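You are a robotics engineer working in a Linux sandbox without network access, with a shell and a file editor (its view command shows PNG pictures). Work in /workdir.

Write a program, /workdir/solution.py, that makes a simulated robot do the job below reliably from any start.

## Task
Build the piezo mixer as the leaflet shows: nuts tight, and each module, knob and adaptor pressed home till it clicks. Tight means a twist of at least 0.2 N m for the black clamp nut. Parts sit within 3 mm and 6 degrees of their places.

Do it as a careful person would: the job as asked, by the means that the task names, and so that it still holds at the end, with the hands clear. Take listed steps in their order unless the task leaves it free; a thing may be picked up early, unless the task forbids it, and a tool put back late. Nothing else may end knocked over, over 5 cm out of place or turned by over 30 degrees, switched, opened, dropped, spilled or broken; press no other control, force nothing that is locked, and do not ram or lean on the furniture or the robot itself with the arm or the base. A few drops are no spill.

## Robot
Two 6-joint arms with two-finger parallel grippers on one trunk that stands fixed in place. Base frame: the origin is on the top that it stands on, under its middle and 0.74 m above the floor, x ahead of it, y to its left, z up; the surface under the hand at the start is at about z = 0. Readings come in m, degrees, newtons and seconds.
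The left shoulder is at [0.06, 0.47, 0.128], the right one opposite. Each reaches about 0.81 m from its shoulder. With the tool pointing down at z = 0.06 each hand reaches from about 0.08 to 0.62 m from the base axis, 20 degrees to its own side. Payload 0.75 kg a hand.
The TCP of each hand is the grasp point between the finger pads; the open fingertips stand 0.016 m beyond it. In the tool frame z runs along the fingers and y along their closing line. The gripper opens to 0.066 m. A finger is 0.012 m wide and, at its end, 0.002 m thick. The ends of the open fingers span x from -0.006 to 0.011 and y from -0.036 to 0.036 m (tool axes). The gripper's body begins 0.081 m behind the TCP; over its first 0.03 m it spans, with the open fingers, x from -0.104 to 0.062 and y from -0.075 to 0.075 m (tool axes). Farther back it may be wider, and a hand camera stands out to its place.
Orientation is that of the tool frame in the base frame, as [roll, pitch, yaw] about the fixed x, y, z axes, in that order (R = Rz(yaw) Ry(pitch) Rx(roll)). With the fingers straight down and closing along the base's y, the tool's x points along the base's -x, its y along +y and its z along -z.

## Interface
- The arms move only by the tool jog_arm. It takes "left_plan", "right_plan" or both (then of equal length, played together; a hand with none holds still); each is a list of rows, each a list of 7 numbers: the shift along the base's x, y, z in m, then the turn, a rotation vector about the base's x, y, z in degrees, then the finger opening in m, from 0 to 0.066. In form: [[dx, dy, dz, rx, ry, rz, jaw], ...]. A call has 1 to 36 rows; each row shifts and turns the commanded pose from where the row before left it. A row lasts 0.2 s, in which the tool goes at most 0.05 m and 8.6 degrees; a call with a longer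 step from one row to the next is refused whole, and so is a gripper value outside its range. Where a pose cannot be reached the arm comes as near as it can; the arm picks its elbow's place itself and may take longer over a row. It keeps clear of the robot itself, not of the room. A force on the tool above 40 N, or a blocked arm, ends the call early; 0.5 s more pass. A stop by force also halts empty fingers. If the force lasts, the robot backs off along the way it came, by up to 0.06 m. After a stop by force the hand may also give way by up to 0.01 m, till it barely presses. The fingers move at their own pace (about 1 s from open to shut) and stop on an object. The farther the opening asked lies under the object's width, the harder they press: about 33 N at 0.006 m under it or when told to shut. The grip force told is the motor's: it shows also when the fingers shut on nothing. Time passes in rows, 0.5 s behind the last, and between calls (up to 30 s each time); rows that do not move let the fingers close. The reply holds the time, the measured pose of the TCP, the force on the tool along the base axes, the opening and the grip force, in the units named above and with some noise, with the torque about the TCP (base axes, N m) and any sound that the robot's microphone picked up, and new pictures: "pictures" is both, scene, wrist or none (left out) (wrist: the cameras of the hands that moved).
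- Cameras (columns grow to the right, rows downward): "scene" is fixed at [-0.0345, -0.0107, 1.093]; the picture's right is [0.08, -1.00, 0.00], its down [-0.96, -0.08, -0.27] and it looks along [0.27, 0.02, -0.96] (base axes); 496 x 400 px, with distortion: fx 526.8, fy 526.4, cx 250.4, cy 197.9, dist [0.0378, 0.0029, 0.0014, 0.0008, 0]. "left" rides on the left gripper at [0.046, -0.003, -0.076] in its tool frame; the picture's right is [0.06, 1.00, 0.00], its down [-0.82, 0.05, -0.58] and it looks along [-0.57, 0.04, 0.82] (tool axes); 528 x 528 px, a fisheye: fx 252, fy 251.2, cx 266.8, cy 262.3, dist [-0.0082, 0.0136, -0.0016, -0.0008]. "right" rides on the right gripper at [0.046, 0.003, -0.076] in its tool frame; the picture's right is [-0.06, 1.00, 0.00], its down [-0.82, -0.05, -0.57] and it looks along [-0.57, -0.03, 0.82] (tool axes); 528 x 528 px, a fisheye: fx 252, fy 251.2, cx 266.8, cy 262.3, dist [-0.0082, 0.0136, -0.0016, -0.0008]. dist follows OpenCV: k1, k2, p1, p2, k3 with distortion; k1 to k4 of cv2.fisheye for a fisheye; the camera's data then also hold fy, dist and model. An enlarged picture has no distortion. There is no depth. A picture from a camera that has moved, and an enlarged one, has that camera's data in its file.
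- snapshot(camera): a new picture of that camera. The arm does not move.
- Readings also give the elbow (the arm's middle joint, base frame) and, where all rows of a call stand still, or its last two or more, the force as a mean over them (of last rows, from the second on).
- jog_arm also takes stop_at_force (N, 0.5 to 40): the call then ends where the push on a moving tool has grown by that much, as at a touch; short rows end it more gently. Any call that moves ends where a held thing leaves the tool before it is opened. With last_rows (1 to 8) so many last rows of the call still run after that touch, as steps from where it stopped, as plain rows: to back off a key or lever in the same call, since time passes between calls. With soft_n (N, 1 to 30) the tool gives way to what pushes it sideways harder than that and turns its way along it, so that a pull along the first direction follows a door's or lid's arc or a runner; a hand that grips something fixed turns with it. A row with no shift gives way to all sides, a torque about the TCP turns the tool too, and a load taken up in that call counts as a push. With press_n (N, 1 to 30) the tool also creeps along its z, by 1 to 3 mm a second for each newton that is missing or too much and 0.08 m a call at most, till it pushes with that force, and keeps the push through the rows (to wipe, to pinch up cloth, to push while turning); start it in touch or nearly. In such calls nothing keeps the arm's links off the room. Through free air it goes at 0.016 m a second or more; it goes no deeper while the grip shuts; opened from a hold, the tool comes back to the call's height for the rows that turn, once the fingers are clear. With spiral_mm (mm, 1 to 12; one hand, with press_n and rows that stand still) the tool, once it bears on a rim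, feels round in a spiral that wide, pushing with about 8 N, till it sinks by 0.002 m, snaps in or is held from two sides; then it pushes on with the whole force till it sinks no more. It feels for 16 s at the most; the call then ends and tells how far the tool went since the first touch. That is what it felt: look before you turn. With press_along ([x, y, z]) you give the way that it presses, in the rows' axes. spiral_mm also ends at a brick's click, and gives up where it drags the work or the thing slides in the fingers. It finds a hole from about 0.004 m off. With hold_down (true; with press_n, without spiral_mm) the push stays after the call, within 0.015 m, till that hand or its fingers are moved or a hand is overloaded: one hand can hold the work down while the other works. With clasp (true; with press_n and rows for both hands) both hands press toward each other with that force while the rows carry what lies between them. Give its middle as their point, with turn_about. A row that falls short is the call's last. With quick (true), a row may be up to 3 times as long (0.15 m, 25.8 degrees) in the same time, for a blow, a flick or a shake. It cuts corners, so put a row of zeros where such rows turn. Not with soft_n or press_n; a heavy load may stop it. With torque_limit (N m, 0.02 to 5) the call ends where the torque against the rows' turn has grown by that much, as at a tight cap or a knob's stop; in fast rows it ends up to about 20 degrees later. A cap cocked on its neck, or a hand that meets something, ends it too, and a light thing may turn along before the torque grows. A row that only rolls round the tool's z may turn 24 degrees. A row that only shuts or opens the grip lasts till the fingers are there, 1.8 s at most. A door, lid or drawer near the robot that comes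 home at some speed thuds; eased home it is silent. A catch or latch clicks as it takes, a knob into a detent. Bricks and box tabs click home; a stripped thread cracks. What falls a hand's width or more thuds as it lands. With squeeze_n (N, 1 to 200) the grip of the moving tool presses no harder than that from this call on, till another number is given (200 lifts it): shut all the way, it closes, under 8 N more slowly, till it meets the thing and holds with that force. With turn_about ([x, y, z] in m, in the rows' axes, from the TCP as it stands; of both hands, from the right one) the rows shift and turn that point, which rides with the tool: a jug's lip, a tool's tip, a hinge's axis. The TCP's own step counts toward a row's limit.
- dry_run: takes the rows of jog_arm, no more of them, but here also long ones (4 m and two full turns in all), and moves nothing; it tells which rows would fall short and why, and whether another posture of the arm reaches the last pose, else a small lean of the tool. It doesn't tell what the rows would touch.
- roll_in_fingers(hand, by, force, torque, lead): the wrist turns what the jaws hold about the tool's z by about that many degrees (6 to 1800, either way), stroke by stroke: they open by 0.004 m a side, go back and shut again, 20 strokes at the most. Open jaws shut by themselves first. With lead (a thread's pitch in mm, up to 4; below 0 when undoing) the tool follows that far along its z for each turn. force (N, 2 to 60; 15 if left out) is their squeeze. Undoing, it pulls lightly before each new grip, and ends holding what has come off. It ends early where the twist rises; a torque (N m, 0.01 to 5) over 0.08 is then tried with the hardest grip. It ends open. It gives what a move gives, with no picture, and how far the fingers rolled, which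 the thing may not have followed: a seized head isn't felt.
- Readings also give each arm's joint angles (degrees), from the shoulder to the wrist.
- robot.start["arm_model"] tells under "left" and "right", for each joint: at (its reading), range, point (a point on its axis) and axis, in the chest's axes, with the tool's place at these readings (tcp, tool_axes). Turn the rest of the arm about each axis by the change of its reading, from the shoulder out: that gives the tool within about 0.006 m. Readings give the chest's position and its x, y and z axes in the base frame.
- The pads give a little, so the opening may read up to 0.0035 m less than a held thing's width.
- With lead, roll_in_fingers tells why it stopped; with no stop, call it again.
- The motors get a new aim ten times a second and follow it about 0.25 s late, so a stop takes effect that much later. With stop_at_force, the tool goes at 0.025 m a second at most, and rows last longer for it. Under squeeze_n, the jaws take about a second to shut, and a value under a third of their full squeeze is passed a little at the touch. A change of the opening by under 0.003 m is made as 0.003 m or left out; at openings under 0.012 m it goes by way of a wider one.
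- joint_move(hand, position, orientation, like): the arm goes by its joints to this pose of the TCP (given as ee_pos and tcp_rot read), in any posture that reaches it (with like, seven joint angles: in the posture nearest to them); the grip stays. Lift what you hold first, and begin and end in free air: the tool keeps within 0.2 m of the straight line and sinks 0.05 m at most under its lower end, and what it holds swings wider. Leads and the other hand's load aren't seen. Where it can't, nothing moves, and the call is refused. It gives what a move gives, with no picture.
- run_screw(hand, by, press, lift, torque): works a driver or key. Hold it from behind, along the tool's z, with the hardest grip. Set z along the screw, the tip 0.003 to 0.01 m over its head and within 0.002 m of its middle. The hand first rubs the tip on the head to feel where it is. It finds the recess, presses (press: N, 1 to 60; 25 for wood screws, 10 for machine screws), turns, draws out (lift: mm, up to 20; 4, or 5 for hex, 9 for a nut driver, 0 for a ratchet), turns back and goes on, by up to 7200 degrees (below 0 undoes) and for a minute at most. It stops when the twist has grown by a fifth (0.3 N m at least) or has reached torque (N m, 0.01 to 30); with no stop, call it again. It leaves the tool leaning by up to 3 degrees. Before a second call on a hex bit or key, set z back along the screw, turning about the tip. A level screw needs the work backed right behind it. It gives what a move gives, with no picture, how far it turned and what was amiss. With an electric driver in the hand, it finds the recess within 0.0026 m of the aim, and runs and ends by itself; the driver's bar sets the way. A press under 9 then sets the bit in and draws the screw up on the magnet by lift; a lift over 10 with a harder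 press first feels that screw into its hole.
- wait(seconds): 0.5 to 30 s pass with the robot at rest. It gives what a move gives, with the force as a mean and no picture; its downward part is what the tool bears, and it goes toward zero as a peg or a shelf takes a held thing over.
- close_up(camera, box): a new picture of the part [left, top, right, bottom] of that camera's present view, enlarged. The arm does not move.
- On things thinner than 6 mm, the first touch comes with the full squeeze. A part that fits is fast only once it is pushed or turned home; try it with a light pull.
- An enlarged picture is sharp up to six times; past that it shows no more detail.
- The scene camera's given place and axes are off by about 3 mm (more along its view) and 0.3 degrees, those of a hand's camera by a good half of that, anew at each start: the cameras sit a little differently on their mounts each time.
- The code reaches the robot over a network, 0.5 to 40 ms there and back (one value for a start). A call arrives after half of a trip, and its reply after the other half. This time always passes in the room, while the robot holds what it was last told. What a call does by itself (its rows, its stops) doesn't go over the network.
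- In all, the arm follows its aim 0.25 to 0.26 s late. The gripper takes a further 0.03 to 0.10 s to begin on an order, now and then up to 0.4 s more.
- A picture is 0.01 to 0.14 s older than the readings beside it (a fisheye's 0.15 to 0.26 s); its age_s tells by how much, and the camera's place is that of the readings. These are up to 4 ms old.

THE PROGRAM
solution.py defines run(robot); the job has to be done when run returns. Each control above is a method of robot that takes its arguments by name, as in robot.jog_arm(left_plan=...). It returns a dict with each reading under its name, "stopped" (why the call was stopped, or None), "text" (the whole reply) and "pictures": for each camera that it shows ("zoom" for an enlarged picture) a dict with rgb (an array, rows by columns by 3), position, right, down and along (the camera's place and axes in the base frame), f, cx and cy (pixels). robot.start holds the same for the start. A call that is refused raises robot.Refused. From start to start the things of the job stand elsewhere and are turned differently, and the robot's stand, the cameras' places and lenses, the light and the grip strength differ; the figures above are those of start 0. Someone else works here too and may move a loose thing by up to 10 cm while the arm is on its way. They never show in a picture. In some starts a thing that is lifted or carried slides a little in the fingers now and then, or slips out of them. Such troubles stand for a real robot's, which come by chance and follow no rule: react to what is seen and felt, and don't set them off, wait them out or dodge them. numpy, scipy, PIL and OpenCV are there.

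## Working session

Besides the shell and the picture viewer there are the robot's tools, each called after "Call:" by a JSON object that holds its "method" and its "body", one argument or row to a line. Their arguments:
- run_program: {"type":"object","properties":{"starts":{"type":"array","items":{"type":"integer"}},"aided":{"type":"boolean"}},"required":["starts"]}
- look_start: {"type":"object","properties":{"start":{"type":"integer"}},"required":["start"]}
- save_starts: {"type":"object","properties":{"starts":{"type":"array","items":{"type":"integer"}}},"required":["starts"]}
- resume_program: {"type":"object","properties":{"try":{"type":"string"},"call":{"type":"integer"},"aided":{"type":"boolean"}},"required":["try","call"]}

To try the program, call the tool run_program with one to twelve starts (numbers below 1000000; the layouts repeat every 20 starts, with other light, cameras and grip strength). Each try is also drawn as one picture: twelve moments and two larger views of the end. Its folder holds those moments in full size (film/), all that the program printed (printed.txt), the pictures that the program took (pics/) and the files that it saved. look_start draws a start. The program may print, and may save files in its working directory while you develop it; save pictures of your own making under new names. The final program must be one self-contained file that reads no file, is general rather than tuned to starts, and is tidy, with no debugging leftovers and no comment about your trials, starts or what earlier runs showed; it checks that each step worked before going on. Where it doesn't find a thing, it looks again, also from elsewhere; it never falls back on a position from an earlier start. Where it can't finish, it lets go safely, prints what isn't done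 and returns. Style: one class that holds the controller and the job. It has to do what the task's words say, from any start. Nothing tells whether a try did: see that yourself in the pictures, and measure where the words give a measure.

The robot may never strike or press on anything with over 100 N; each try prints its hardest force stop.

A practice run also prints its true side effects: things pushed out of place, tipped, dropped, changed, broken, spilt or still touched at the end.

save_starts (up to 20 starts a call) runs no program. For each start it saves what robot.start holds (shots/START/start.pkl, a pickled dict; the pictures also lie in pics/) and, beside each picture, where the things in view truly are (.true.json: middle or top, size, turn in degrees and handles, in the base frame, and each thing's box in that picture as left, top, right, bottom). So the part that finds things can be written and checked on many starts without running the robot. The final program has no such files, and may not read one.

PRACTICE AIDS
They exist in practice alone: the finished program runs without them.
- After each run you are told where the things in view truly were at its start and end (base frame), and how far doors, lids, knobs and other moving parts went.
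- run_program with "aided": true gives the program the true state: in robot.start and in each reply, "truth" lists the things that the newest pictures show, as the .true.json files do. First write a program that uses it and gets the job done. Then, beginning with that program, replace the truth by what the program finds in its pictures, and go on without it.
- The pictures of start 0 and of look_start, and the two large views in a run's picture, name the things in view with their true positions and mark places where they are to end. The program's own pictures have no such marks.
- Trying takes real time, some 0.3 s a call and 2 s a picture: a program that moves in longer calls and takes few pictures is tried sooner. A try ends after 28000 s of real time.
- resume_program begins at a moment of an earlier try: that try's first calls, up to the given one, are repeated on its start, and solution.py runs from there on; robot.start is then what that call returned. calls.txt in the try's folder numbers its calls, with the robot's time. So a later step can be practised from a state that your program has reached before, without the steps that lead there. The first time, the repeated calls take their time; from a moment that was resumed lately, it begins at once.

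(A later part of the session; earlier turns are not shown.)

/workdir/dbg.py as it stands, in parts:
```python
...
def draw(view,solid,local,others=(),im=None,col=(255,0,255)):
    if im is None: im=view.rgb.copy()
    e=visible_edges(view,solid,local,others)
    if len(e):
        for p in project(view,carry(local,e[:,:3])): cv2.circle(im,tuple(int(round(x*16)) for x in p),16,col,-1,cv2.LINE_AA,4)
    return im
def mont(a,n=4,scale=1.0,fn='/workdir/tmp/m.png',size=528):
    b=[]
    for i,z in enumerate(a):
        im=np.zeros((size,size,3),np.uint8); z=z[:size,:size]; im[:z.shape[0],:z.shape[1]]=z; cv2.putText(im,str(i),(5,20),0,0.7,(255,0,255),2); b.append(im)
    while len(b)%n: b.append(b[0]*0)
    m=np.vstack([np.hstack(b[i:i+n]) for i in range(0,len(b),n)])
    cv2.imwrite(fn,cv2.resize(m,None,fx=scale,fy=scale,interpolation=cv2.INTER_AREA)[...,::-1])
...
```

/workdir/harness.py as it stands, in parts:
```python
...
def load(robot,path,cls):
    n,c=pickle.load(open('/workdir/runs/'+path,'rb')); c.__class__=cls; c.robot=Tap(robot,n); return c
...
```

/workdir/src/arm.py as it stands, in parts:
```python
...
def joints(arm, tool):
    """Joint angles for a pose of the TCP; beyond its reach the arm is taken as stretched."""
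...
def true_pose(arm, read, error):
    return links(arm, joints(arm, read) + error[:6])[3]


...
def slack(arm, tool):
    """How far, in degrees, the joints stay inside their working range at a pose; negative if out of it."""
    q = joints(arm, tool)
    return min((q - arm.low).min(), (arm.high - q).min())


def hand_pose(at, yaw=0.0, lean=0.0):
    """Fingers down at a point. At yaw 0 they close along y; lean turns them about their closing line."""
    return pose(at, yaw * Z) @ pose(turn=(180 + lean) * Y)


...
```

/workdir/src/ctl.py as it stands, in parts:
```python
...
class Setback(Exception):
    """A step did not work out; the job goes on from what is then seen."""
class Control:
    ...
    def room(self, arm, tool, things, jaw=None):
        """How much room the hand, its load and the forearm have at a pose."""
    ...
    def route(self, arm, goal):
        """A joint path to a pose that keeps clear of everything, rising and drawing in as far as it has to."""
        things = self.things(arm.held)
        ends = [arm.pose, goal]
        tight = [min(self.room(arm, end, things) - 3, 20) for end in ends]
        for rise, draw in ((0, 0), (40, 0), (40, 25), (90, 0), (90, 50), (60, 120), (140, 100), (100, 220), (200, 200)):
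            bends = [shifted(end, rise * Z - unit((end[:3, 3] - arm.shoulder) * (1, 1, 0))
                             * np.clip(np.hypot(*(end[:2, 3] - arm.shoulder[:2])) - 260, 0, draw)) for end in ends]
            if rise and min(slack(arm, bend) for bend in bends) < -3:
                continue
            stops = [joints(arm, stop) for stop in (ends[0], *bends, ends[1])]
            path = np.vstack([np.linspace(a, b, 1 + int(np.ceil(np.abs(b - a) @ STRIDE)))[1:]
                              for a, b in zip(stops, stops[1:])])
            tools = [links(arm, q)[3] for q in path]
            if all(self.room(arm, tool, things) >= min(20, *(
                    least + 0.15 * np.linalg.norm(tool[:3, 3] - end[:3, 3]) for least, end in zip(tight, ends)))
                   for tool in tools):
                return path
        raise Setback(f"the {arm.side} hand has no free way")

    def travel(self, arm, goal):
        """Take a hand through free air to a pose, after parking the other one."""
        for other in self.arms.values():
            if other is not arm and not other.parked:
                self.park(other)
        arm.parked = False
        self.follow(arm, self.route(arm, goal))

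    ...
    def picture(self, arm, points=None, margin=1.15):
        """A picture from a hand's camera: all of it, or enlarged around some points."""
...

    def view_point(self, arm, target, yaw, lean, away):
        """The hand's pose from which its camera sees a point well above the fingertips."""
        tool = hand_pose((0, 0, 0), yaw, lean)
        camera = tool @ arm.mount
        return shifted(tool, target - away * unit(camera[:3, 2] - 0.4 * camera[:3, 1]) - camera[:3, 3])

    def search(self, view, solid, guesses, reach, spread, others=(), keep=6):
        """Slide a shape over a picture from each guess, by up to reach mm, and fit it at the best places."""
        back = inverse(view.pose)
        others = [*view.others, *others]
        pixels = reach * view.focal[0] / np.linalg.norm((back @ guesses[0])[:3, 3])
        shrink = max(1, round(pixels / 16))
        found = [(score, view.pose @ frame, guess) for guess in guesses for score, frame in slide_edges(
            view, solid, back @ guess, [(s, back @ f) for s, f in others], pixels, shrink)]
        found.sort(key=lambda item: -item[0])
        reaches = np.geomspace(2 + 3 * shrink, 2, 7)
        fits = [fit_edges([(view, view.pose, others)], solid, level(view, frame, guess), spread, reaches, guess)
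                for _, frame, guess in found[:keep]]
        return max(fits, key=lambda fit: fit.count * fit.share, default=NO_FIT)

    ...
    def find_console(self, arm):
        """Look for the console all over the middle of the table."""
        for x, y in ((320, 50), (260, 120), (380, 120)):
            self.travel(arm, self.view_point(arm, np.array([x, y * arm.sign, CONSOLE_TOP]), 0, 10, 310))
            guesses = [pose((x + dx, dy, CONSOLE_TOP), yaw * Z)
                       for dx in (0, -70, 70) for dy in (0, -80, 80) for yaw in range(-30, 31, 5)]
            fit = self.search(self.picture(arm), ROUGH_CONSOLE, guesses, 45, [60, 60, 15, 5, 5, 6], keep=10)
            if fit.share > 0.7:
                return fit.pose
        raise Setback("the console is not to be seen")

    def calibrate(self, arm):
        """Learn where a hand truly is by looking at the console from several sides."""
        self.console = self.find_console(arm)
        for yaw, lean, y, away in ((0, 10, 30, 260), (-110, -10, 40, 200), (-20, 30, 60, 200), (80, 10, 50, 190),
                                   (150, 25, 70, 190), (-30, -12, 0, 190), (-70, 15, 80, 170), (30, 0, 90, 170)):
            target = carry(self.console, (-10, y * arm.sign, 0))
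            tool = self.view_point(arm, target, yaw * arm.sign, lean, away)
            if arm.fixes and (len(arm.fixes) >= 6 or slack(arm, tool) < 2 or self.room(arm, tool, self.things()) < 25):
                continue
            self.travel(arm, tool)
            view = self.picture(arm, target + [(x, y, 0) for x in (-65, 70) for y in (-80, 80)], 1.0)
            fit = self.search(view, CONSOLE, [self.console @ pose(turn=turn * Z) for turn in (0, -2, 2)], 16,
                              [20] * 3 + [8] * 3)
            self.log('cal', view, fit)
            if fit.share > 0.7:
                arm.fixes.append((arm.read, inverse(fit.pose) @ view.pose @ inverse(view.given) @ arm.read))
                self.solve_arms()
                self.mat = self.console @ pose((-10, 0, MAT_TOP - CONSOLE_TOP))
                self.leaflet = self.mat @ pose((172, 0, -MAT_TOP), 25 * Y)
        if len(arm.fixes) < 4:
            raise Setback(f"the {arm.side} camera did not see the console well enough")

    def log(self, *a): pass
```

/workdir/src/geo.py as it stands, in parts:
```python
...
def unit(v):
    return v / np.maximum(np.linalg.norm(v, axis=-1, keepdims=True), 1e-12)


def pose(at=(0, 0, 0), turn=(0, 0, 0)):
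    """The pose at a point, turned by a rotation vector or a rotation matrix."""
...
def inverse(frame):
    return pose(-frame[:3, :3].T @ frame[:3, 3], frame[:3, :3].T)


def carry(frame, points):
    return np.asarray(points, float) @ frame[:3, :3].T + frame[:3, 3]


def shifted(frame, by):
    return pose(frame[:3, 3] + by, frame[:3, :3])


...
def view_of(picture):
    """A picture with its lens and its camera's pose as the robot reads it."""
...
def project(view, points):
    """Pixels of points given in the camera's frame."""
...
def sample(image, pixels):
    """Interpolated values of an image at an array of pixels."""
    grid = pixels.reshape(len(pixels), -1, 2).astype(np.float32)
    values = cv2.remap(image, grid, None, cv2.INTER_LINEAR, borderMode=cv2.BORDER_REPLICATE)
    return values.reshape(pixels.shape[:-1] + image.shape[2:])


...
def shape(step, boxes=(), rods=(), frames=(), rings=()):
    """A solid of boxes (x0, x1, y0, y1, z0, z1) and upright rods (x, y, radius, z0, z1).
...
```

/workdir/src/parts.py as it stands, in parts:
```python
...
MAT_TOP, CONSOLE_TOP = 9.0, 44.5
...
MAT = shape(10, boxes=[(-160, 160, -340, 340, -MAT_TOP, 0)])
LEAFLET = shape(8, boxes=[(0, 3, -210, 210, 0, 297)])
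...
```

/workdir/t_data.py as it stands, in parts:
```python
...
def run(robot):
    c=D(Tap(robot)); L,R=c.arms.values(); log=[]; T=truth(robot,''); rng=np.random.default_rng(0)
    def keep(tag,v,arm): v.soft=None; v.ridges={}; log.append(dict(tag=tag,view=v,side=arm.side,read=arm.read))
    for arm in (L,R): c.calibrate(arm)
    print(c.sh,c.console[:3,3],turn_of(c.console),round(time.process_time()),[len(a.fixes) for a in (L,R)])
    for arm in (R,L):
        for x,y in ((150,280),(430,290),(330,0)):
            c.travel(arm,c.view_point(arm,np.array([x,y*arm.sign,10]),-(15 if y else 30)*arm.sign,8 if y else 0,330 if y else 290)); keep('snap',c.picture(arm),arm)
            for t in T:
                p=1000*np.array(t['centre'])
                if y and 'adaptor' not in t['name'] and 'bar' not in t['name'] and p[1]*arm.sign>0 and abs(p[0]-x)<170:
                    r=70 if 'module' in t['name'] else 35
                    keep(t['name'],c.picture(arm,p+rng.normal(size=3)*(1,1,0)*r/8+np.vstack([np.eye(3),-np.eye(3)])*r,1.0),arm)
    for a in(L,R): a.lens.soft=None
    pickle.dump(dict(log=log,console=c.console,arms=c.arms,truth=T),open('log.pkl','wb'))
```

View /workdir/runs/020_start47/film.png

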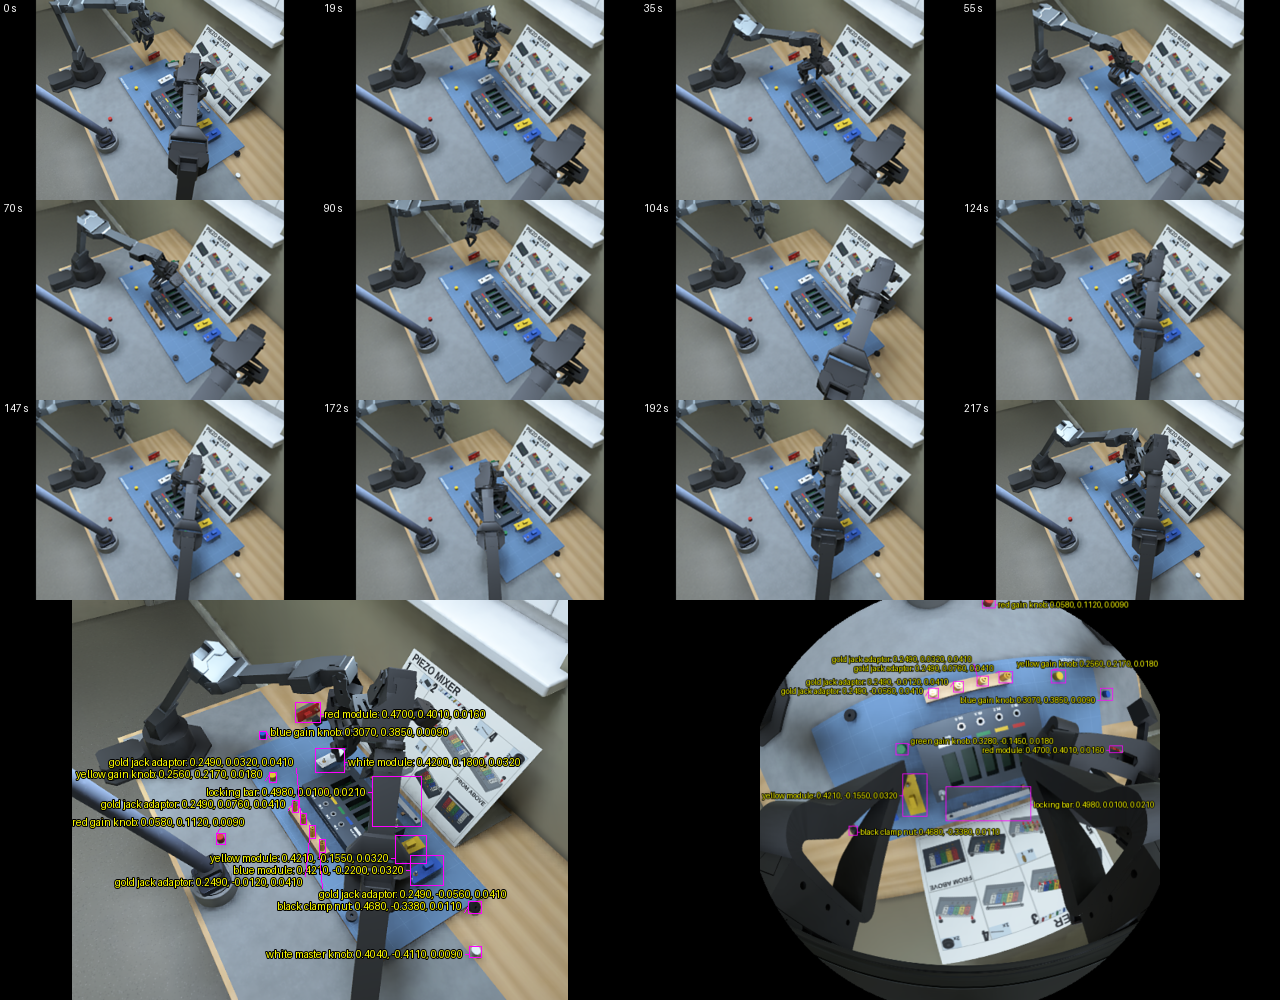

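View /workdir/tmp/m.png

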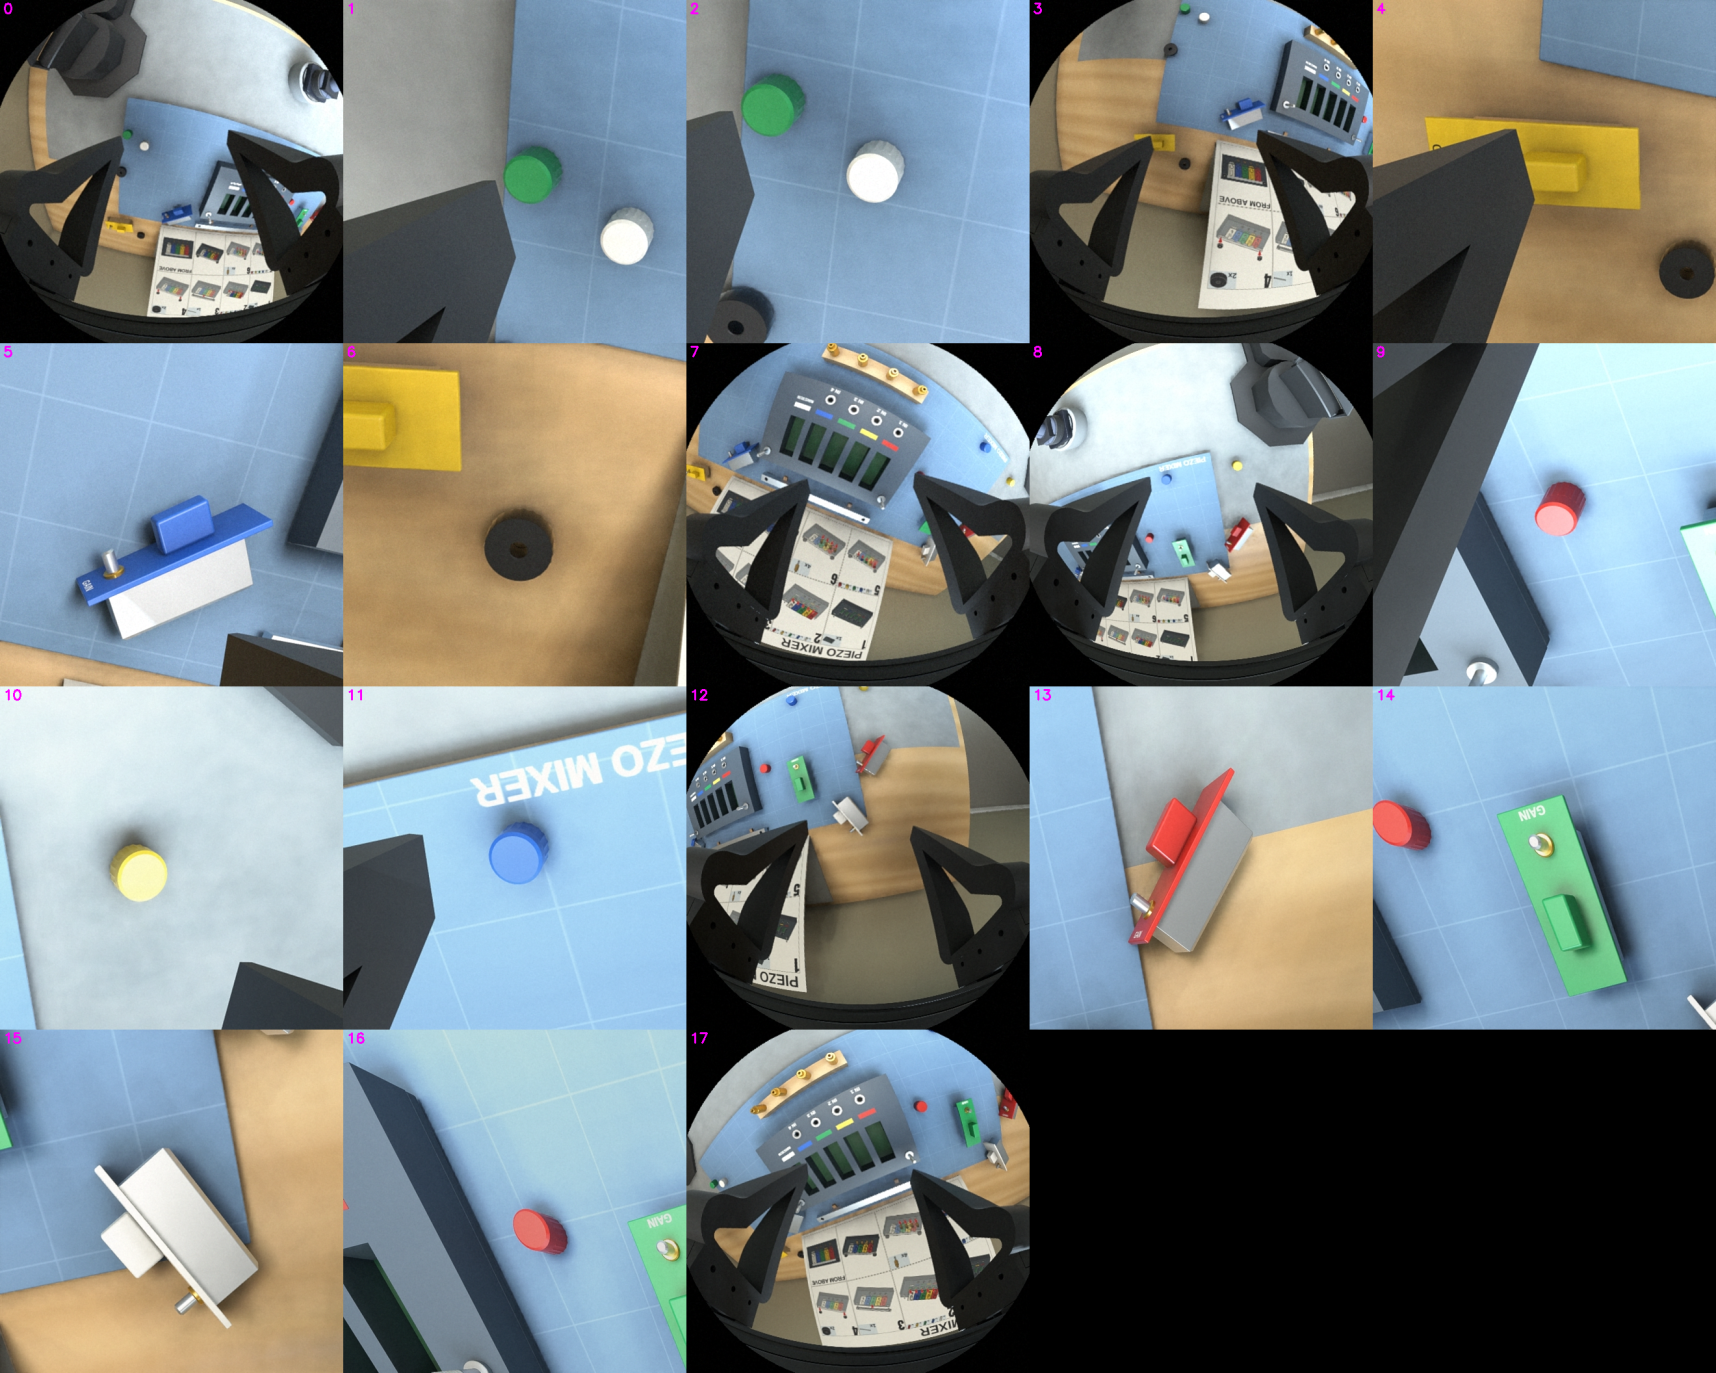

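```bash
cd /workdir && cat > tmp/r1.py <<'E'
import sys; sys.path.insert(0,'/workdir')
from dbg import *
from ctl import *
d=pickle.load(open('/workdir/runs/020_start47/log.pkl','rb'))
c=Control.__new__(Control); c.arms=d['arms']; c.console=d['console']; c.parts=[]; c.rack=None
c.mat = c.console @ pose((-10, 0, MAT_TOP - CONSOLE_TOP)); c.leaflet = c.mat @ pose((172, 0, -MAT_TOP), 25 * Y)
R=c.arms['right']
for r,t in R.fixes: print(joints(R,r),r[:3,3])
print('after',joints(R,d['log'][0]['read']),d['log'][0]['read'][:3,3])
R.pose=true_pose(R,R.fixes[-1][0],R.error)
g=c.view_point(R,np.array([150,-280,10]),15,8,330); print(joints(R,g),slack(R,g))
p=c.route(R,g); print(len(p)); print(p[::4])
E
python tmp/r1.py; ls runs/020_start47 runs/020_start47/pics | head -20
```

```text
[ 52.14  51.88  11.23   9.31 124.25  56.67] [354.2 -47.9 205.6]
[ 50.01  49.49  20.79  11.54 110.92 -51.79] [380.8 -29.4 182.5]
[ 49.79  52.27  20.99   9.84 116.84 133.65] [375.8 -49.2 156.6]
[  65.07   53.51   20.5   -21.79  118.   -132.5 ] [338.5 -26.  157.7]
[ 61.93  58.65  21.41 -12.46 117.04  28.5 ] [340.  -26.3  98. ]
[ 48.56  52.37  21.6    7.58 116.82  84.33] [389.4 -61.2 151.9]
after [ 51.58  35.86  20.6   17.08 117.64  75.23] [323.9 -53.5 309.6]
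[ 58.4  -23.53 108.31   5.59 101.    44.19] 18.99530346123626
56
[[ 48.94  51.96  21.82   5.98 118.55  79.56]
 [ 49.63  46.47  28.11   5.95 117.28  76.99]
 [ 50.32  40.98  34.4    5.92 116.    74.41]
 [ 51.01  35.49  40.69   5.89 114.72  71.84]
 [ 51.69  30.    46.98   5.86 113.45  69.27]
 [ 52.38  24.51  53.27   5.84 112.17  66.7 ]
 [ 53.07  19.02  59.56   5.81 110.89  64.12]
 [ 53.76  13.53  65.85   5.78 109.62  61.55]
 [ 54.44   8.04  72.14   5.75 108.34  58.98]
 [ 55.13   2.55  78.43   5.72 107.07  56.41]
 [ 55.82  -2.94  84.72   5.7  105.79  53.83]
 [ 56.51  -8.43  91.01   5.67 104.51  51.26]
 [ 57.19 -13.93  97.3    5.64 103.24  48.69]
 [ 57.88 -19.42 103.59   5.61 101.96  46.12]]
runs/020_start47:
calls.txt
film
film.png
log.pkl
pics
printed.txt
solution.py

runs/020_start47/pics:
000_left.json
000_left.png
000_right.json
000_right.png
000_scene.json
000_scene.png
007_left.json
007_left.png
010_zoom.json
010_zoom.png
```

```bash
cd /workdir
python - <<'E'
s=open('src/ctl.py').read()
a=s.index('    def view_point('); b=s.index('    def search(')
s=s[:a]+'''    def view_from_above(self, arm, target, away, yaw=0.0, lean=0.0):
        """Bring a hand's camera over a point, tipping the hand as far as reach and room require."""
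        across = np.cross(unit((target - arm.shoulder) * (1, 1, 0)), Z)
        for tip, nearer in sorted(itertools.product((0, 6, 12, 18, 24, 32, -10, -20), (1, 0.85)),
                                  key=lambda way: abs(way[0]) - 100 * way[1]):
            tool = pose(turn=tip * across) @ hand_pose((0, 0, 0), yaw, lean)
            tool = shifted(tool, target - away * nearer * tool[:3, 2] - (tool @ arm.mount)[:3, 3])
            if slack(arm, tool) > 4 and self.room(arm, tool, self.things(arm.held)) > 20:
                self.travel(arm, tool)
                return True
        return False

'''+s[b:]
s=s.replace('''            self.travel(arm, self.view_point(arm, np.array([x, y * arm.sign, CONSOLE_TOP]), 0, 10, 310))
''','''            self.view_from_above(arm, np.array([x, y * arm.sign, CONSOLE_TOP]), 290, -15 * arm.sign)
''')
a=s.index('        for yaw, lean, y, away in'); b=s.index('            view = self.picture(arm, target +')
s=s[:a]+'''        for yaw, lean, y, away in ((0, 10, 40, 240), (-110, -10, 40, 190), (-20, 28, 70, 180), (80, 10, 50, 180),
                                   (130, 22, 70, 180), (-30, -18, 0, 180), (-70, 15, 80, 170), (30, 0, 90, 170)):
            target = carry(self.console, (-10, y * arm.sign, 0))
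            if len(arm.fixes) >= 6 or not self.view_from_above(arm, target, away, yaw * arm.sign, lean):
                continue
'''+s[b:]
s=s.replace('''        things = self.things(arm.held)
        ends =''','''        if slack(arm, goal) < -2:
            raise Setback(f"the {arm.side} hand cannot reach that far")
        things = self.things(arm.held)
        ends =''')
open('src/ctl.py','w').write(s)
t=open('t_data.py').read()
t=t.replace("((150,280),(430,290),(330,0))","((110,270),(310,290),(500,300),(330,0))")
t=t.replace("c.travel(arm,c.view_point(arm,np.array([x,y*arm.sign,10]),-(15 if y else 30)*arm.sign,8 if y else 0,330 if y else 290)); keep","assert c.view_from_above(arm,np.array([x,y*arm.sign,10]),330,0); keep")
t=t.replace("abs(p[0]-x)<170","abs(p[0]-x)<105")
open('t_data.py','w').write(t)
E
cp t_data.py solution.py
```

```text
(no output)
```

Call:
{"method": "run_program", "body": {
  "starts": [27,21,25,26,28,30],
  "aided": true
}}

```text
start 27: the program ran to its end; ended at 194 s after 66 calls; force stops 0; side effects: none; picture: runs/021_start27/film.png
truly, at the start (base frame, m): locking bar middle [0.498, 0.01, 0.021], turned -90.0 degrees; red module middle [0.47, 0.401, 0.016], turned 98.0 degrees; yellow module middle [0.42, -0.155, 0.032], turned -94.0 degrees; green module middle [0.523, 0.271, 0.025], turned -103.0 degrees; blue module middle [0.421, -0.22, 0.032], turned -90.0 degrees; white module middle [0.42, 0.18, 0.032], turned -86.0 degrees; red gain knob middle [0.058, 0.112, 0.009], turned -84.0 degrees; yellow gain knob middle [0.256, 0.217, 0.018], turned 136.0 degrees; green gain knob middle [0.328, -0.145, 0.018], turned -71.0 degrees; blue gain knob middle [0.307, 0.385, 0.009], turned -22.0 degrees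; white master knob middle [0.404, -0.411, 0.009], turned -154.0 degrees; gold jack adaptor middle [0.249, 0.076, 0.041], turned -88.0 degrees; gold jack adaptor middle [0.249, 0.032, 0.041], turned -89.0 degrees; gold jack adaptor middle [0.249, -0.012, 0.041], turned -91.0 degrees; gold jack adaptor middle [0.249, -0.056, 0.041], turned -91.0 degrees; black clamp nut middle [0.468, -0.339, 0.011], turned -82.0 degrees
truly, at the end (base frame, m): locking bar middle [0.498, 0.01, 0.021], turned -90.0 degrees; red module middle [0.47, 0.401, 0.016], turned 98.0 degrees; yellow module middle [0.42, -0.155, 0.032], turned -94.0 degrees; green module middle [0.523, 0.271, 0.025], turned -103.0 degrees; blue module middle [0.421, -0.22, 0.032], turned -90.0 degrees; white module middle [0.42, 0.18, 0.032], turned -86.0 degrees; red gain knob middle [0.058, 0.112, 0.009], turned -84.0 degrees; yellow gain knob middle [0.256, 0.217, 0.018], turned 136.0 degrees; green gain knob middle [0.328, -0.145, 0.018], turned -71.0 degrees; blue gain knob middle [0.307, 0.385, 0.009], turned -22.0 degrees; white master knob middle [0.404, -0.411, 0.009], turned -154.0 degrees; gold jack adaptor middle [0.249, 0.076, 0.041], turned -88.0 degrees; gold jack adaptor middle [0.249, 0.032, 0.041], turned -89.0 degrees; gold jack adaptor middle [0.249, -0.012, 0.041], turned -91.0 degrees; gold jack adaptor middle [0.249, -0.056, 0.041], turned -91.0 degrees; black clamp nut middle [0.468, -0.339, 0.011], turned -82.0 degrees
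[0.84, 0.89, 0.87, 0.87, 0.91, 0.87, 0.88, 0.91, 0.9, 0.91, 0.91, 0.9] [374.11   8.24  44.51] [ 0.01 -0.   -0.43] 8 [6, 6]

start 21: the program ran to its end; ended at 232 s after 72 calls; force stops 1, the hardest at 40 N; side effects: none; picture: runs/021_start21/film.png
truly, at the start (base frame, m): locking bar middle [0.398, 0.01, 0.021], turned -90.0 degrees; red module middle [0.365, 0.334, 0.025], turned 104.0 degrees; yellow module middle [0.321, -0.155, 0.032], turned -94.0 degrees; green module middle [0.32, 0.245, 0.032], turned -88.0 degrees; blue module middle [0.321, -0.22, 0.032], turned -90.0 degrees; white module middle [0.342, 0.175, 0.025], turned -79.0 degrees; red gain knob middle [0.251, 0.202, 0.018], turned -157.0 degrees; yellow gain knob middle [0.265, 0.287, 0.018], turned 91.0 degrees; green gain knob middle [0.121, -0.194, 0.018], turned -93.0 degrees; blue gain knob middle [0.13, 0.275, 0.018], turned 21.0 degrees; white master knob middle [0.189, -0.202, 0.018], turned 99.0 degrees; gold jack adaptor middle [0.149, 0.076, 0.041], turned -88.0 degrees; gold jack adaptor middle [0.149, 0.032, 0.041], turned -89.0 degrees; gold jack adaptor middle [0.149, -0.012, 0.041], turned -91.0 degrees; gold jack adaptor middle [0.149, -0.056, 0.041], turned -91.0 degrees; black clamp nut middle [0.411, -0.274, 0.016], turned 110.0 degrees
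truly, at the end (base frame, m): locking bar middle [0.398, 0.01, 0.021], turned -90.0 degrees; red module middle [0.365, 0.334, 0.025], turned 104.0 degrees; yellow module middle [0.321, -0.155, 0.032], turned -94.0 degrees; green module middle [0.32, 0.245, 0.032], turned -88.0 degrees; blue module middle [0.321, -0.22, 0.032], turned -90.0 degrees; white module middle [0.342, 0.175, 0.025], turned -79.0 degrees; red gain knob middle [0.251, 0.202, 0.018], turned -157.0 degrees; yellow gain knob middle [0.265, 0.287, 0.018], turned 91.0 degrees; green gain knob middle [0.121, -0.194, 0.018], turned -93.0 degrees; blue gain knob middle [0.13, 0.275, 0.018], turned 21.0 degrees; white master knob middle [0.189, -0.202, 0.018], turned 99.0 degrees; gold jack adaptor middle [0.149, 0.076, 0.041], turned -88.0 degrees; gold jack adaptor middle [0.149, 0.032, 0.041], turned -89.0 degrees; gold jack adaptor middle [0.149, -0.012, 0.041], turned -91.0 degrees; gold jack adaptor middle [0.149, -0.056, 0.041], turned -91.0 degrees; black clamp nut middle [0.411, -0.274, 0.016], turned 110.0 degrees
[0.86, 0.89, 0.86, 0.87, 0.88, 0.9, 0.87, 0.93, 0.91, 0.91, 0.91, 0.91] [272.57  10.03  44.62] [ 0.02 -0.04 -0.22] 8 [6, 6]
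[69] jog_arm {} stops so far: 1, the hardest at 40 N | stopped in row 23 (left hand): the force on the tool passed its limit at 40 N (the readings are from after the stop); the commanded pose is now the measured one

start 25: the program ran to its end; ended at 233 s after 71 calls; force stops 0; side effects: none; picture: runs/021_start25/film.png
truly, at the start (base frame, m): locking bar middle [0.448, -0.04, 0.021], turned -90.0 degrees; red module middle [0.379, 0.239, 0.025], turned 12.0 degrees; yellow module middle [0.407, -0.237, 0.025], turned 161.0 degrees; green module middle [0.485, 0.223, 0.023], turned -32.0 degrees; blue module middle [0.448, -0.407, 0.021], turned -147.0 degrees; white module middle [0.367, 0.144, 0.025], turned -73.0 degrees; red gain knob middle [0.187, 0.284, 0.018], turned -80.0 degrees; yellow gain knob middle [0.293, 0.195, 0.018], turned 92.0 degrees; green gain knob middle [0.191, -0.29, 0.018], turned -150.0 degrees; blue gain knob middle [0.223, 0.356, 0.009], turned 110.0 degrees; white master knob middle [0.225, -0.247, 0.018], turned -31.0 degrees; gold jack adaptor middle [0.199, 0.026, 0.041], turned -88.0 degrees; gold jack adaptor middle [0.199, -0.018, 0.041], turned -89.0 degrees; gold jack adaptor middle [0.199, -0.062, 0.041], turned -91.0 degrees; gold jack adaptor middle [0.199, -0.106, 0.041], turned -91.0 degrees; black clamp nut middle [0.484, -0.289, 0.009], turned -47.0 degrees
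truly, at the end (base frame, m): locking bar middle [0.448, -0.04, 0.021], turned -90.0 degrees; red module middle [0.379, 0.239, 0.025], turned 12.0 degrees; yellow module middle [0.407, -0.237, 0.025], turned 161.0 degrees; green module middle [0.485, 0.223, 0.023], turned -32.0 degrees; blue module middle [0.448, -0.407, 0.021], turned -147.0 degrees; white module middle [0.367, 0.144, 0.025], turned -73.0 degrees; red gain knob middle [0.187, 0.284, 0.018], turned -80.0 degrees; yellow gain knob middle [0.293, 0.195, 0.018], turned 92.0 degrees; green gain knob middle [0.191, -0.29, 0.018], turned -150.0 degrees; blue gain knob middle [0.223, 0.356, 0.009], turned 110.0 degrees; white master knob middle [0.225, -0.247, 0.018], turned -31.0 degrees; gold jack adaptor middle [0.199, 0.026, 0.041], turned -88.0 degrees; gold jack adaptor middle [0.199, -0.018, 0.041], turned -89.0 degrees; gold jack adaptor middle [0.199, -0.062, 0.041], turned -91.0 degrees; gold jack adaptor middle [0.199, -0.106, 0.041], turned -91.0 degrees; black clamp nut middle [0.484, -0.289, 0.009], turned -47.0 degrees
[0.85, 0.9, 0.87, 0.87, 0.88, 0.91, 0.88, 0.91, 0.88, 0.91, 0.9, 0.91] [318.04 -37.54  44.61] [-0.04  0.05  0.27] 9 [6, 6]

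start 26: the program ran to its end; ended at 193 s after 66 calls; force stops 0; side effects: none; picture: runs/021_start26/film.png
truly, at the start (base frame, m): locking bar middle [0.498, 0.01, 0.021], turned -90.0 degrees; red module middle [0.491, 0.307, 0.025], turned -91.0 degrees; yellow module middle [0.434, -0.225, 0.025], turned 171.0 degrees; green module middle [0.443, 0.387, 0.016], turned -58.0 degrees; blue module middle [0.541, -0.316, 0.023], turned 55.0 degrees; white module middle [0.42, 0.18, 0.032], turned -86.0 degrees; red gain knob middle [0.217, 0.22, 0.018], turned 61.0 degrees; yellow gain knob middle [0.25, 0.341, 0.018], turned -91.0 degrees; green gain knob middle [0.4, -0.378, 0.009], turned 14.0 degrees; blue gain knob middle [0.3, 0.256, 0.018], turned 29.0 degrees; white master knob middle [0.275, -0.226, 0.018], turned -79.0 degrees; gold jack adaptor middle [0.249, 0.076, 0.041], turned -88.0 degrees; gold jack adaptor middle [0.249, 0.032, 0.041], turned -89.0 degrees; gold jack adaptor middle [0.249, -0.012, 0.041], turned -91.0 degrees; gold jack adaptor middle [0.249, -0.056, 0.041], turned -91.0 degrees; black clamp nut middle [0.444, -0.34, 0.009], turned -75.0 degrees
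truly, at the end (base frame, m): locking bar middle [0.498, 0.01, 0.021], turned -90.0 degrees; red module middle [0.491, 0.307, 0.025], turned -91.0 degrees; yellow module middle [0.434, -0.225, 0.025], turned 171.0 degrees; green module middle [0.443, 0.387, 0.016], turned -58.0 degrees; blue module middle [0.541, -0.316, 0.023], turned 55.0 degrees; white module middle [0.42, 0.18, 0.032], turned -86.0 degrees; red gain knob middle [0.217, 0.22, 0.018], turned 61.0 degrees; yellow gain knob middle [0.25, 0.341, 0.018], turned -91.0 degrees; green gain knob middle [0.4, -0.378, 0.009], turned 14.0 degrees; blue gain knob middle [0.3, 0.256, 0.018], turned 29.0 degrees; white master knob middle [0.275, -0.226, 0.018], turned -79.0 degrees; gold jack adaptor middle [0.249, 0.076, 0.041], turned -88.0 degrees; gold jack adaptor middle [0.249, 0.032, 0.041], turned -89.0 degrees; gold jack adaptor middle [0.249, -0.012, 0.041], turned -91.0 degrees; gold jack adaptor middle [0.249, -0.056, 0.041], turned -91.0 degrees; black clamp nut middle [0.444, -0.34, 0.009], turned -75.0 degrees
[0.85, 0.9, 0.9, 0.89, 0.9, 0.89, 0.86, 0.89, 0.88, 0.87, 0.86, 0.88] [371.05  10.62  44.48] [ 0.01  0.02 -0.09] 9 [6, 6]

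start 28: the program ran to its end; ended at 227 s after 73 calls; force stops 0; side effects: none; picture: runs/021_start28/film.png
truly, at the start (base frame, m): locking bar middle [0.448, -0.04, 0.021], turned -90.0 degrees; red module middle [0.358, 0.358, 0.016], turned 116.0 degrees; yellow module middle [0.401, -0.252, 0.025], turned -145.0 degrees; green module middle [0.396, 0.19, 0.025], turned -79.0 degrees; blue module middle [0.442, -0.413, 0.021], turned -169.0 degrees; white module middle [0.449, 0.263, 0.025], turned -67.0 degrees; red gain knob middle [0.278, 0.314, 0.009], turned 175.0 degrees; yellow gain knob middle [0.1, 0.245, 0.009], turned -44.0 degrees; green gain knob middle [0.258, -0.224, 0.018], turned 74.0 degrees; blue gain knob middle [0.205, 0.166, 0.018], turned 160.0 degrees; white master knob middle [0.195, -0.23, 0.018], turned 85.0 degrees; gold jack adaptor middle [0.199, 0.026, 0.041], turned -88.0 degrees; gold jack adaptor middle [0.199, -0.018, 0.041], turned -89.0 degrees; gold jack adaptor middle [0.199, -0.062, 0.041], turned -91.0 degrees; gold jack adaptor middle [0.199, -0.106, 0.041], turned -91.0 degrees; black clamp nut middle [0.357, -0.389, 0.009], turned -152.0 degrees
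truly, at the end (base frame, m): locking bar middle [0.448, -0.04, 0.021], turned -90.0 degrees; red module middle [0.358, 0.358, 0.016], turned 116.0 degrees; yellow module middle [0.401, -0.252, 0.025], turned -145.0 degrees; green module middle [0.396, 0.19, 0.025], turned -79.0 degrees; blue module middle [0.442, -0.413, 0.021], turned -169.0 degrees; white module middle [0.449, 0.263, 0.025], turned -67.0 degrees; red gain knob middle [0.278, 0.314, 0.009], turned 175.0 degrees; yellow gain knob middle [0.1, 0.245, 0.009], turned -44.0 degrees; green gain knob middle [0.258, -0.224, 0.018], turned 74.0 degrees; blue gain knob middle [0.205, 0.166, 0.018], turned 160.0 degrees; white master knob middle [0.195, -0.23, 0.018], turned 85.0 degrees; gold jack adaptor middle [0.199, 0.026, 0.041], turned -88.0 degrees; gold jack adaptor middle [0.199, -0.018, 0.041], turned -89.0 degrees; gold jack adaptor middle [0.199, -0.062, 0.041], turned -91.0 degrees; gold jack adaptor middle [0.199, -0.106, 0.041], turned -91.0 degrees; black clamp nut middle [0.357, -0.389, 0.009], turned -152.0 degrees
[0.84, 0.92, 0.89, 0.9, 0.9, 0.92, 0.88, 0.91, 0.88, 0.9, 0.9, 0.91] [326.4  -40.54  44.5 ] [-0.02  0.04 -0.09] 9 [6, 6]

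start 30: the program ran to its end; ended at 230 s after 71 calls; force stops 1, the hardest at 57 N; side effects: none; picture: runs/021_start30/film.png
truly, at the start (base frame, m): locking bar middle [0.398, 0.01, 0.021], turned -90.0 degrees; red module middle [0.312, 0.323, 0.025], turned -143.0 degrees; yellow module middle [0.32, -0.155, 0.032], turned -94.0 degrees; green module middle [0.32, 0.245, 0.032], turned -88.0 degrees; blue module middle [0.322, -0.291, 0.025], turned -13.0 degrees; white module middle [0.32, 0.18, 0.032], turned -86.0 degrees; red gain knob middle [0.148, 0.214, 0.018], turned 74.0 degrees; yellow gain knob middle [0.201, 0.229, 0.018], turned -77.0 degrees; green gain knob middle [0.186, -0.374, 0.009], turned 71.0 degrees; blue gain knob middle [0.05, 0.225, 0.009], turned 110.0 degrees; white master knob middle [0.234, -0.27, 0.018], turned -114.0 degrees; gold jack adaptor middle [0.149, 0.076, 0.041], turned -88.0 degrees; gold jack adaptor middle [0.149, 0.032, 0.041], turned -89.0 degrees; gold jack adaptor middle [0.149, -0.012, 0.041], turned -91.0 degrees; gold jack adaptor middle [0.149, -0.056, 0.041], turned -91.0 degrees; black clamp nut middle [0.408, -0.325, 0.016], turned 78.0 degrees
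truly, at the end (base frame, m): locking bar middle [0.398, 0.01, 0.021], turned -90.0 degrees; red module middle [0.312, 0.323, 0.025], turned -143.0 degrees; yellow module middle [0.32, -0.155, 0.032], turned -94.0 degrees; green module middle [0.32, 0.245, 0.032], turned -88.0 degrees; blue module middle [0.322, -0.291, 0.025], turned -13.0 degrees; white module middle [0.32, 0.18, 0.032], turned -86.0 degrees; red gain knob middle [0.148, 0.214, 0.018], turned 74.0 degrees; yellow gain knob middle [0.201, 0.229, 0.018], turned -77.0 degrees; green gain knob middle [0.186, -0.374, 0.009], turned 71.0 degrees; blue gain knob middle [0.05, 0.225, 0.009], turned 110.0 degrees; white master knob middle [0.234, -0.27, 0.018], turned -114.0 degrees; gold jack adaptor middle [0.149, 0.076, 0.041], turned -88.0 degrees; gold jack adaptor middle [0.149, 0.032, 0.041], turned -89.0 degrees; gold jack adaptor middle [0.149, -0.012, 0.041], turned -91.0 degrees; gold jack adaptor middle [0.149, -0.056, 0.041], turned -91.0 degrees; black clamp nut middle [0.408, -0.325, 0.016], turned 78.0 degrees
[0.86, 0.9, 0.9, 0.88, 0.9, 0.9, 0.88, 0.92, 0.9, 0.91, 0.9, 0.89] [279.51   7.28  44.57] [ 0.02 -0.04 -0.18] 8 [6, 6]
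[68] jog_arm {} stops so far: 1, the hardest at 57 N | stopped in row 22 (left hand): the force on the tool passed its limit at 57 N (the readings are from after the stop); the commanded pose is now the measured one
```

```bash
cd /workdir && sed -n 60,72p runs/021_start30/calls.txt | cut -c1-100; cat > tmp/r1.py <<'E'
import sys; sys.path.insert(0,'/workdir')
from dbg import *
from ctl import *
ims=[]
for s in (30,21):
    d=pickle.load(open(f'/workdir/runs/021_start{s}/log.pkl','rb'))
    c=Control.__new__(Control); c.arms=d['arms']; c.console=d['console']; c.parts=[]; c.rack=None
    c.mat = c.console @ pose((-10, 0, MAT_TOP - CONSOLE_TOP)); c.leaflet = c.mat @ pose((172, 0, -MAT_TOP), 25 * Y)
    L=c.arms['left']
    for l in d['log']:
        if l['side']=='left' and l['tag']=='snap':
            T=true_pose(L,l['read'],L.error); print(T[:3,3],joints(L,T),c.room(L,T,c.things()))
            v=l['view']; im=v.rgb.copy()
            for S,P in ((LEAFLET,c.leaflet),(MAT,c.mat)): draw(v,S,inverse(v.pose)@P,im=im)
            ims.append(im)
mont(ims,scale=.8)
E
python tmp/r1.py
```

```text
60 212.3 s close_up
61 212.3 s close_up
62 212.3 s close_up
63 219.3 s jog_arm
64 219.3 s snapshot
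65 219.4 s close_up
66 219.4 s close_up
67 219.4 s close_up
68 224.4 s jog_arm
69 224.4 s snapshot
70 229.6 s jog_arm
71 229.6 s snapshot
[156.26 273.17 266.6 ] [-64.28 -25.89 107.75   0.37  98.29 -64.23] 30.0
[355.85 290.77 260.96] [-31.    -1.85  85.94  -0.35  96.61 -31.31] 30.0
[482.71 298.23 269.56] [-21.51  19.74  55.04  -1.41 102.55 -22.54] 30.0
[351.84  49.49 259.44] [-55.43  25.51  48.63   0.48  94.24 -55.27] 30.0
[155.41 273.93 262.76] [-64.5  -25.87 108.48   0.54  98.06 -64.28] 30.0
[355.64 293.2  263.34] [-30.69  -2.39  86.1   -0.28  96.51 -31.07] 30.0
[483.77 293.32 275.84] [-22.12  19.4   54.37  -1.14 101.86 -22.94] 30.0
[348.13  49.07 261.15] [-55.51  25.27  48.64  -0.19  94.6  -55.32] 30.0
```

View /workdir/tmp/m.png

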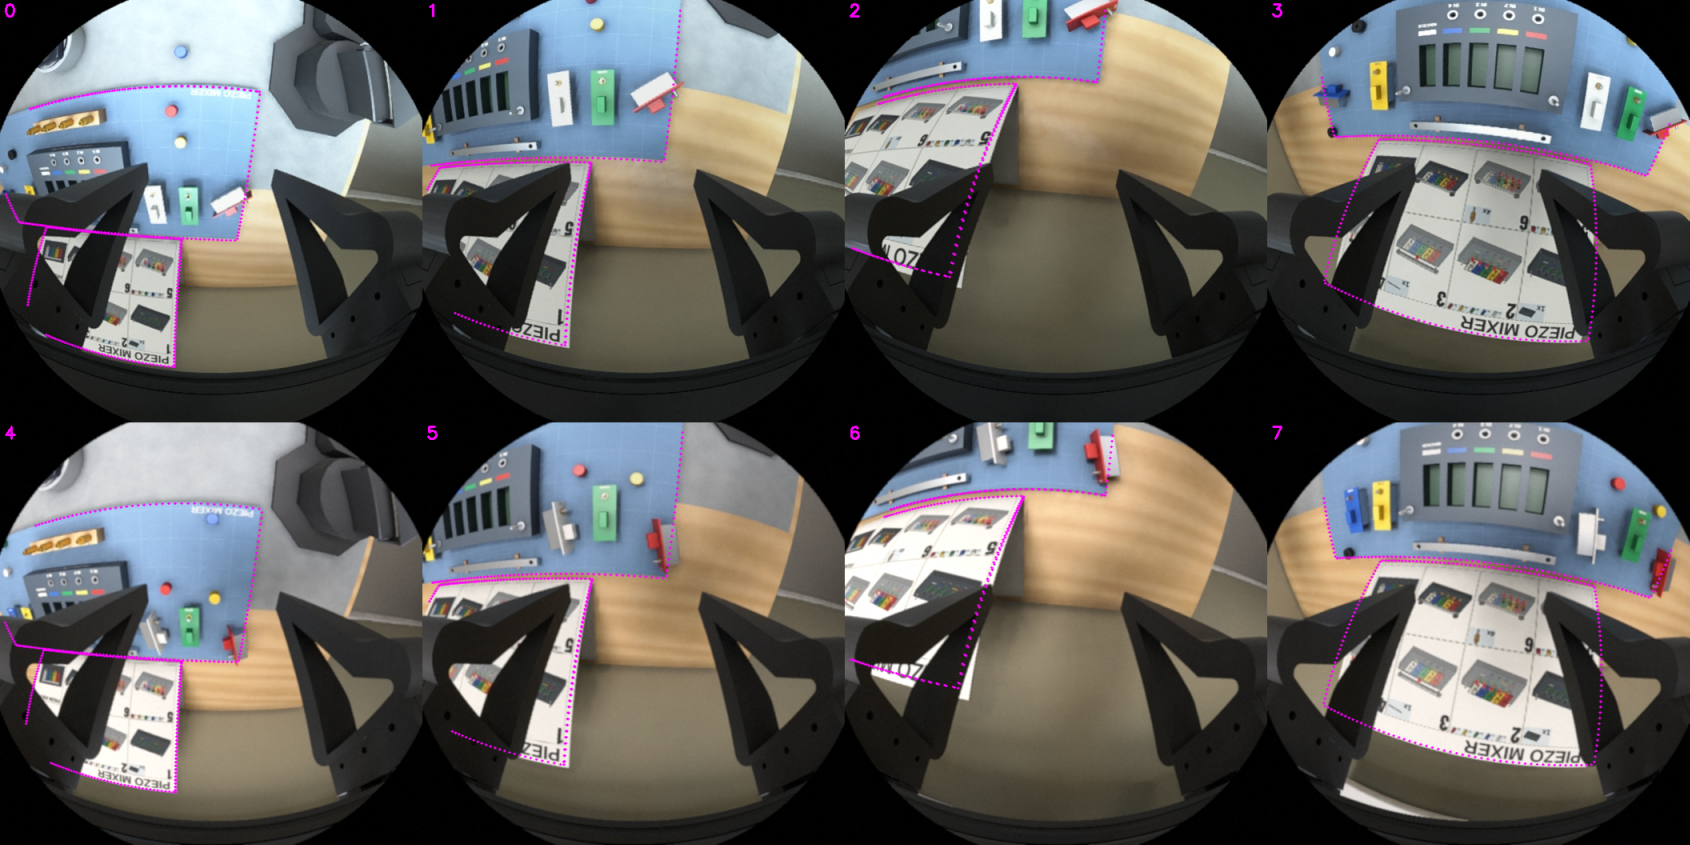

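```bash
cd /workdir && cat > tmp/r2.py <<'E'
import sys; sys.path.insert(0,'/workdir')
from dbg import *
from ctl import *
ims=[]
for s in (30,21,25,27):
    d=pickle.load(open(f'/workdir/runs/021_start{s}/log.pkl','rb'))
    v=[l['view'] for l in d['log'] if l['side']=='left' and l['tag']=='snap'][2]
    xs=np.arange(450,900,2.); P=np.column_stack([xs,xs*0+330,xs*0]); px=project(v,carry(inverse(v.pose),P)); col=sample(v.rgb,px).astype(float)
    i=np.argmax(np.abs(np.diff(col[20:,0])))+20; print(s,d['console'][:2,3],'table edge',xs[i],xs[i]-d['console'][0,3])
for s in (15,16,17,3,1,12):
    st=pickle.load(open(f'/workdir/shots/{s}/start.pkl','rb')); v=view_of(st['pictures']['scene'])
    t=json.load(open(glob.glob(f'/workdir/shots/{s}/pics/*scene.true.json')[0])); t=t if isinstance(t,list) else t['things']
    b=1000*np.array(t[0]['centre']); 
    im=v.rgb.copy(); S=shape(15,boxes=[(190,290,-500,500,380,410)]); draw(v,S,inverse(v.pose)@pose(b*(1,1,0)),im=im); ims.append(im)
mont(ims,n=3,size=496)
E
python tmp/r2.py
```

```text
30 [279.51   7.28] table edge 650.0 370.492670613119
21 [272.57  10.03] table edge 642.0 369.42570551594906
25 [318.04 -37.54] table edge 684.0 365.95627649996186
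27 [374.11   8.24] table edge 526.0 151.88515471586396
```

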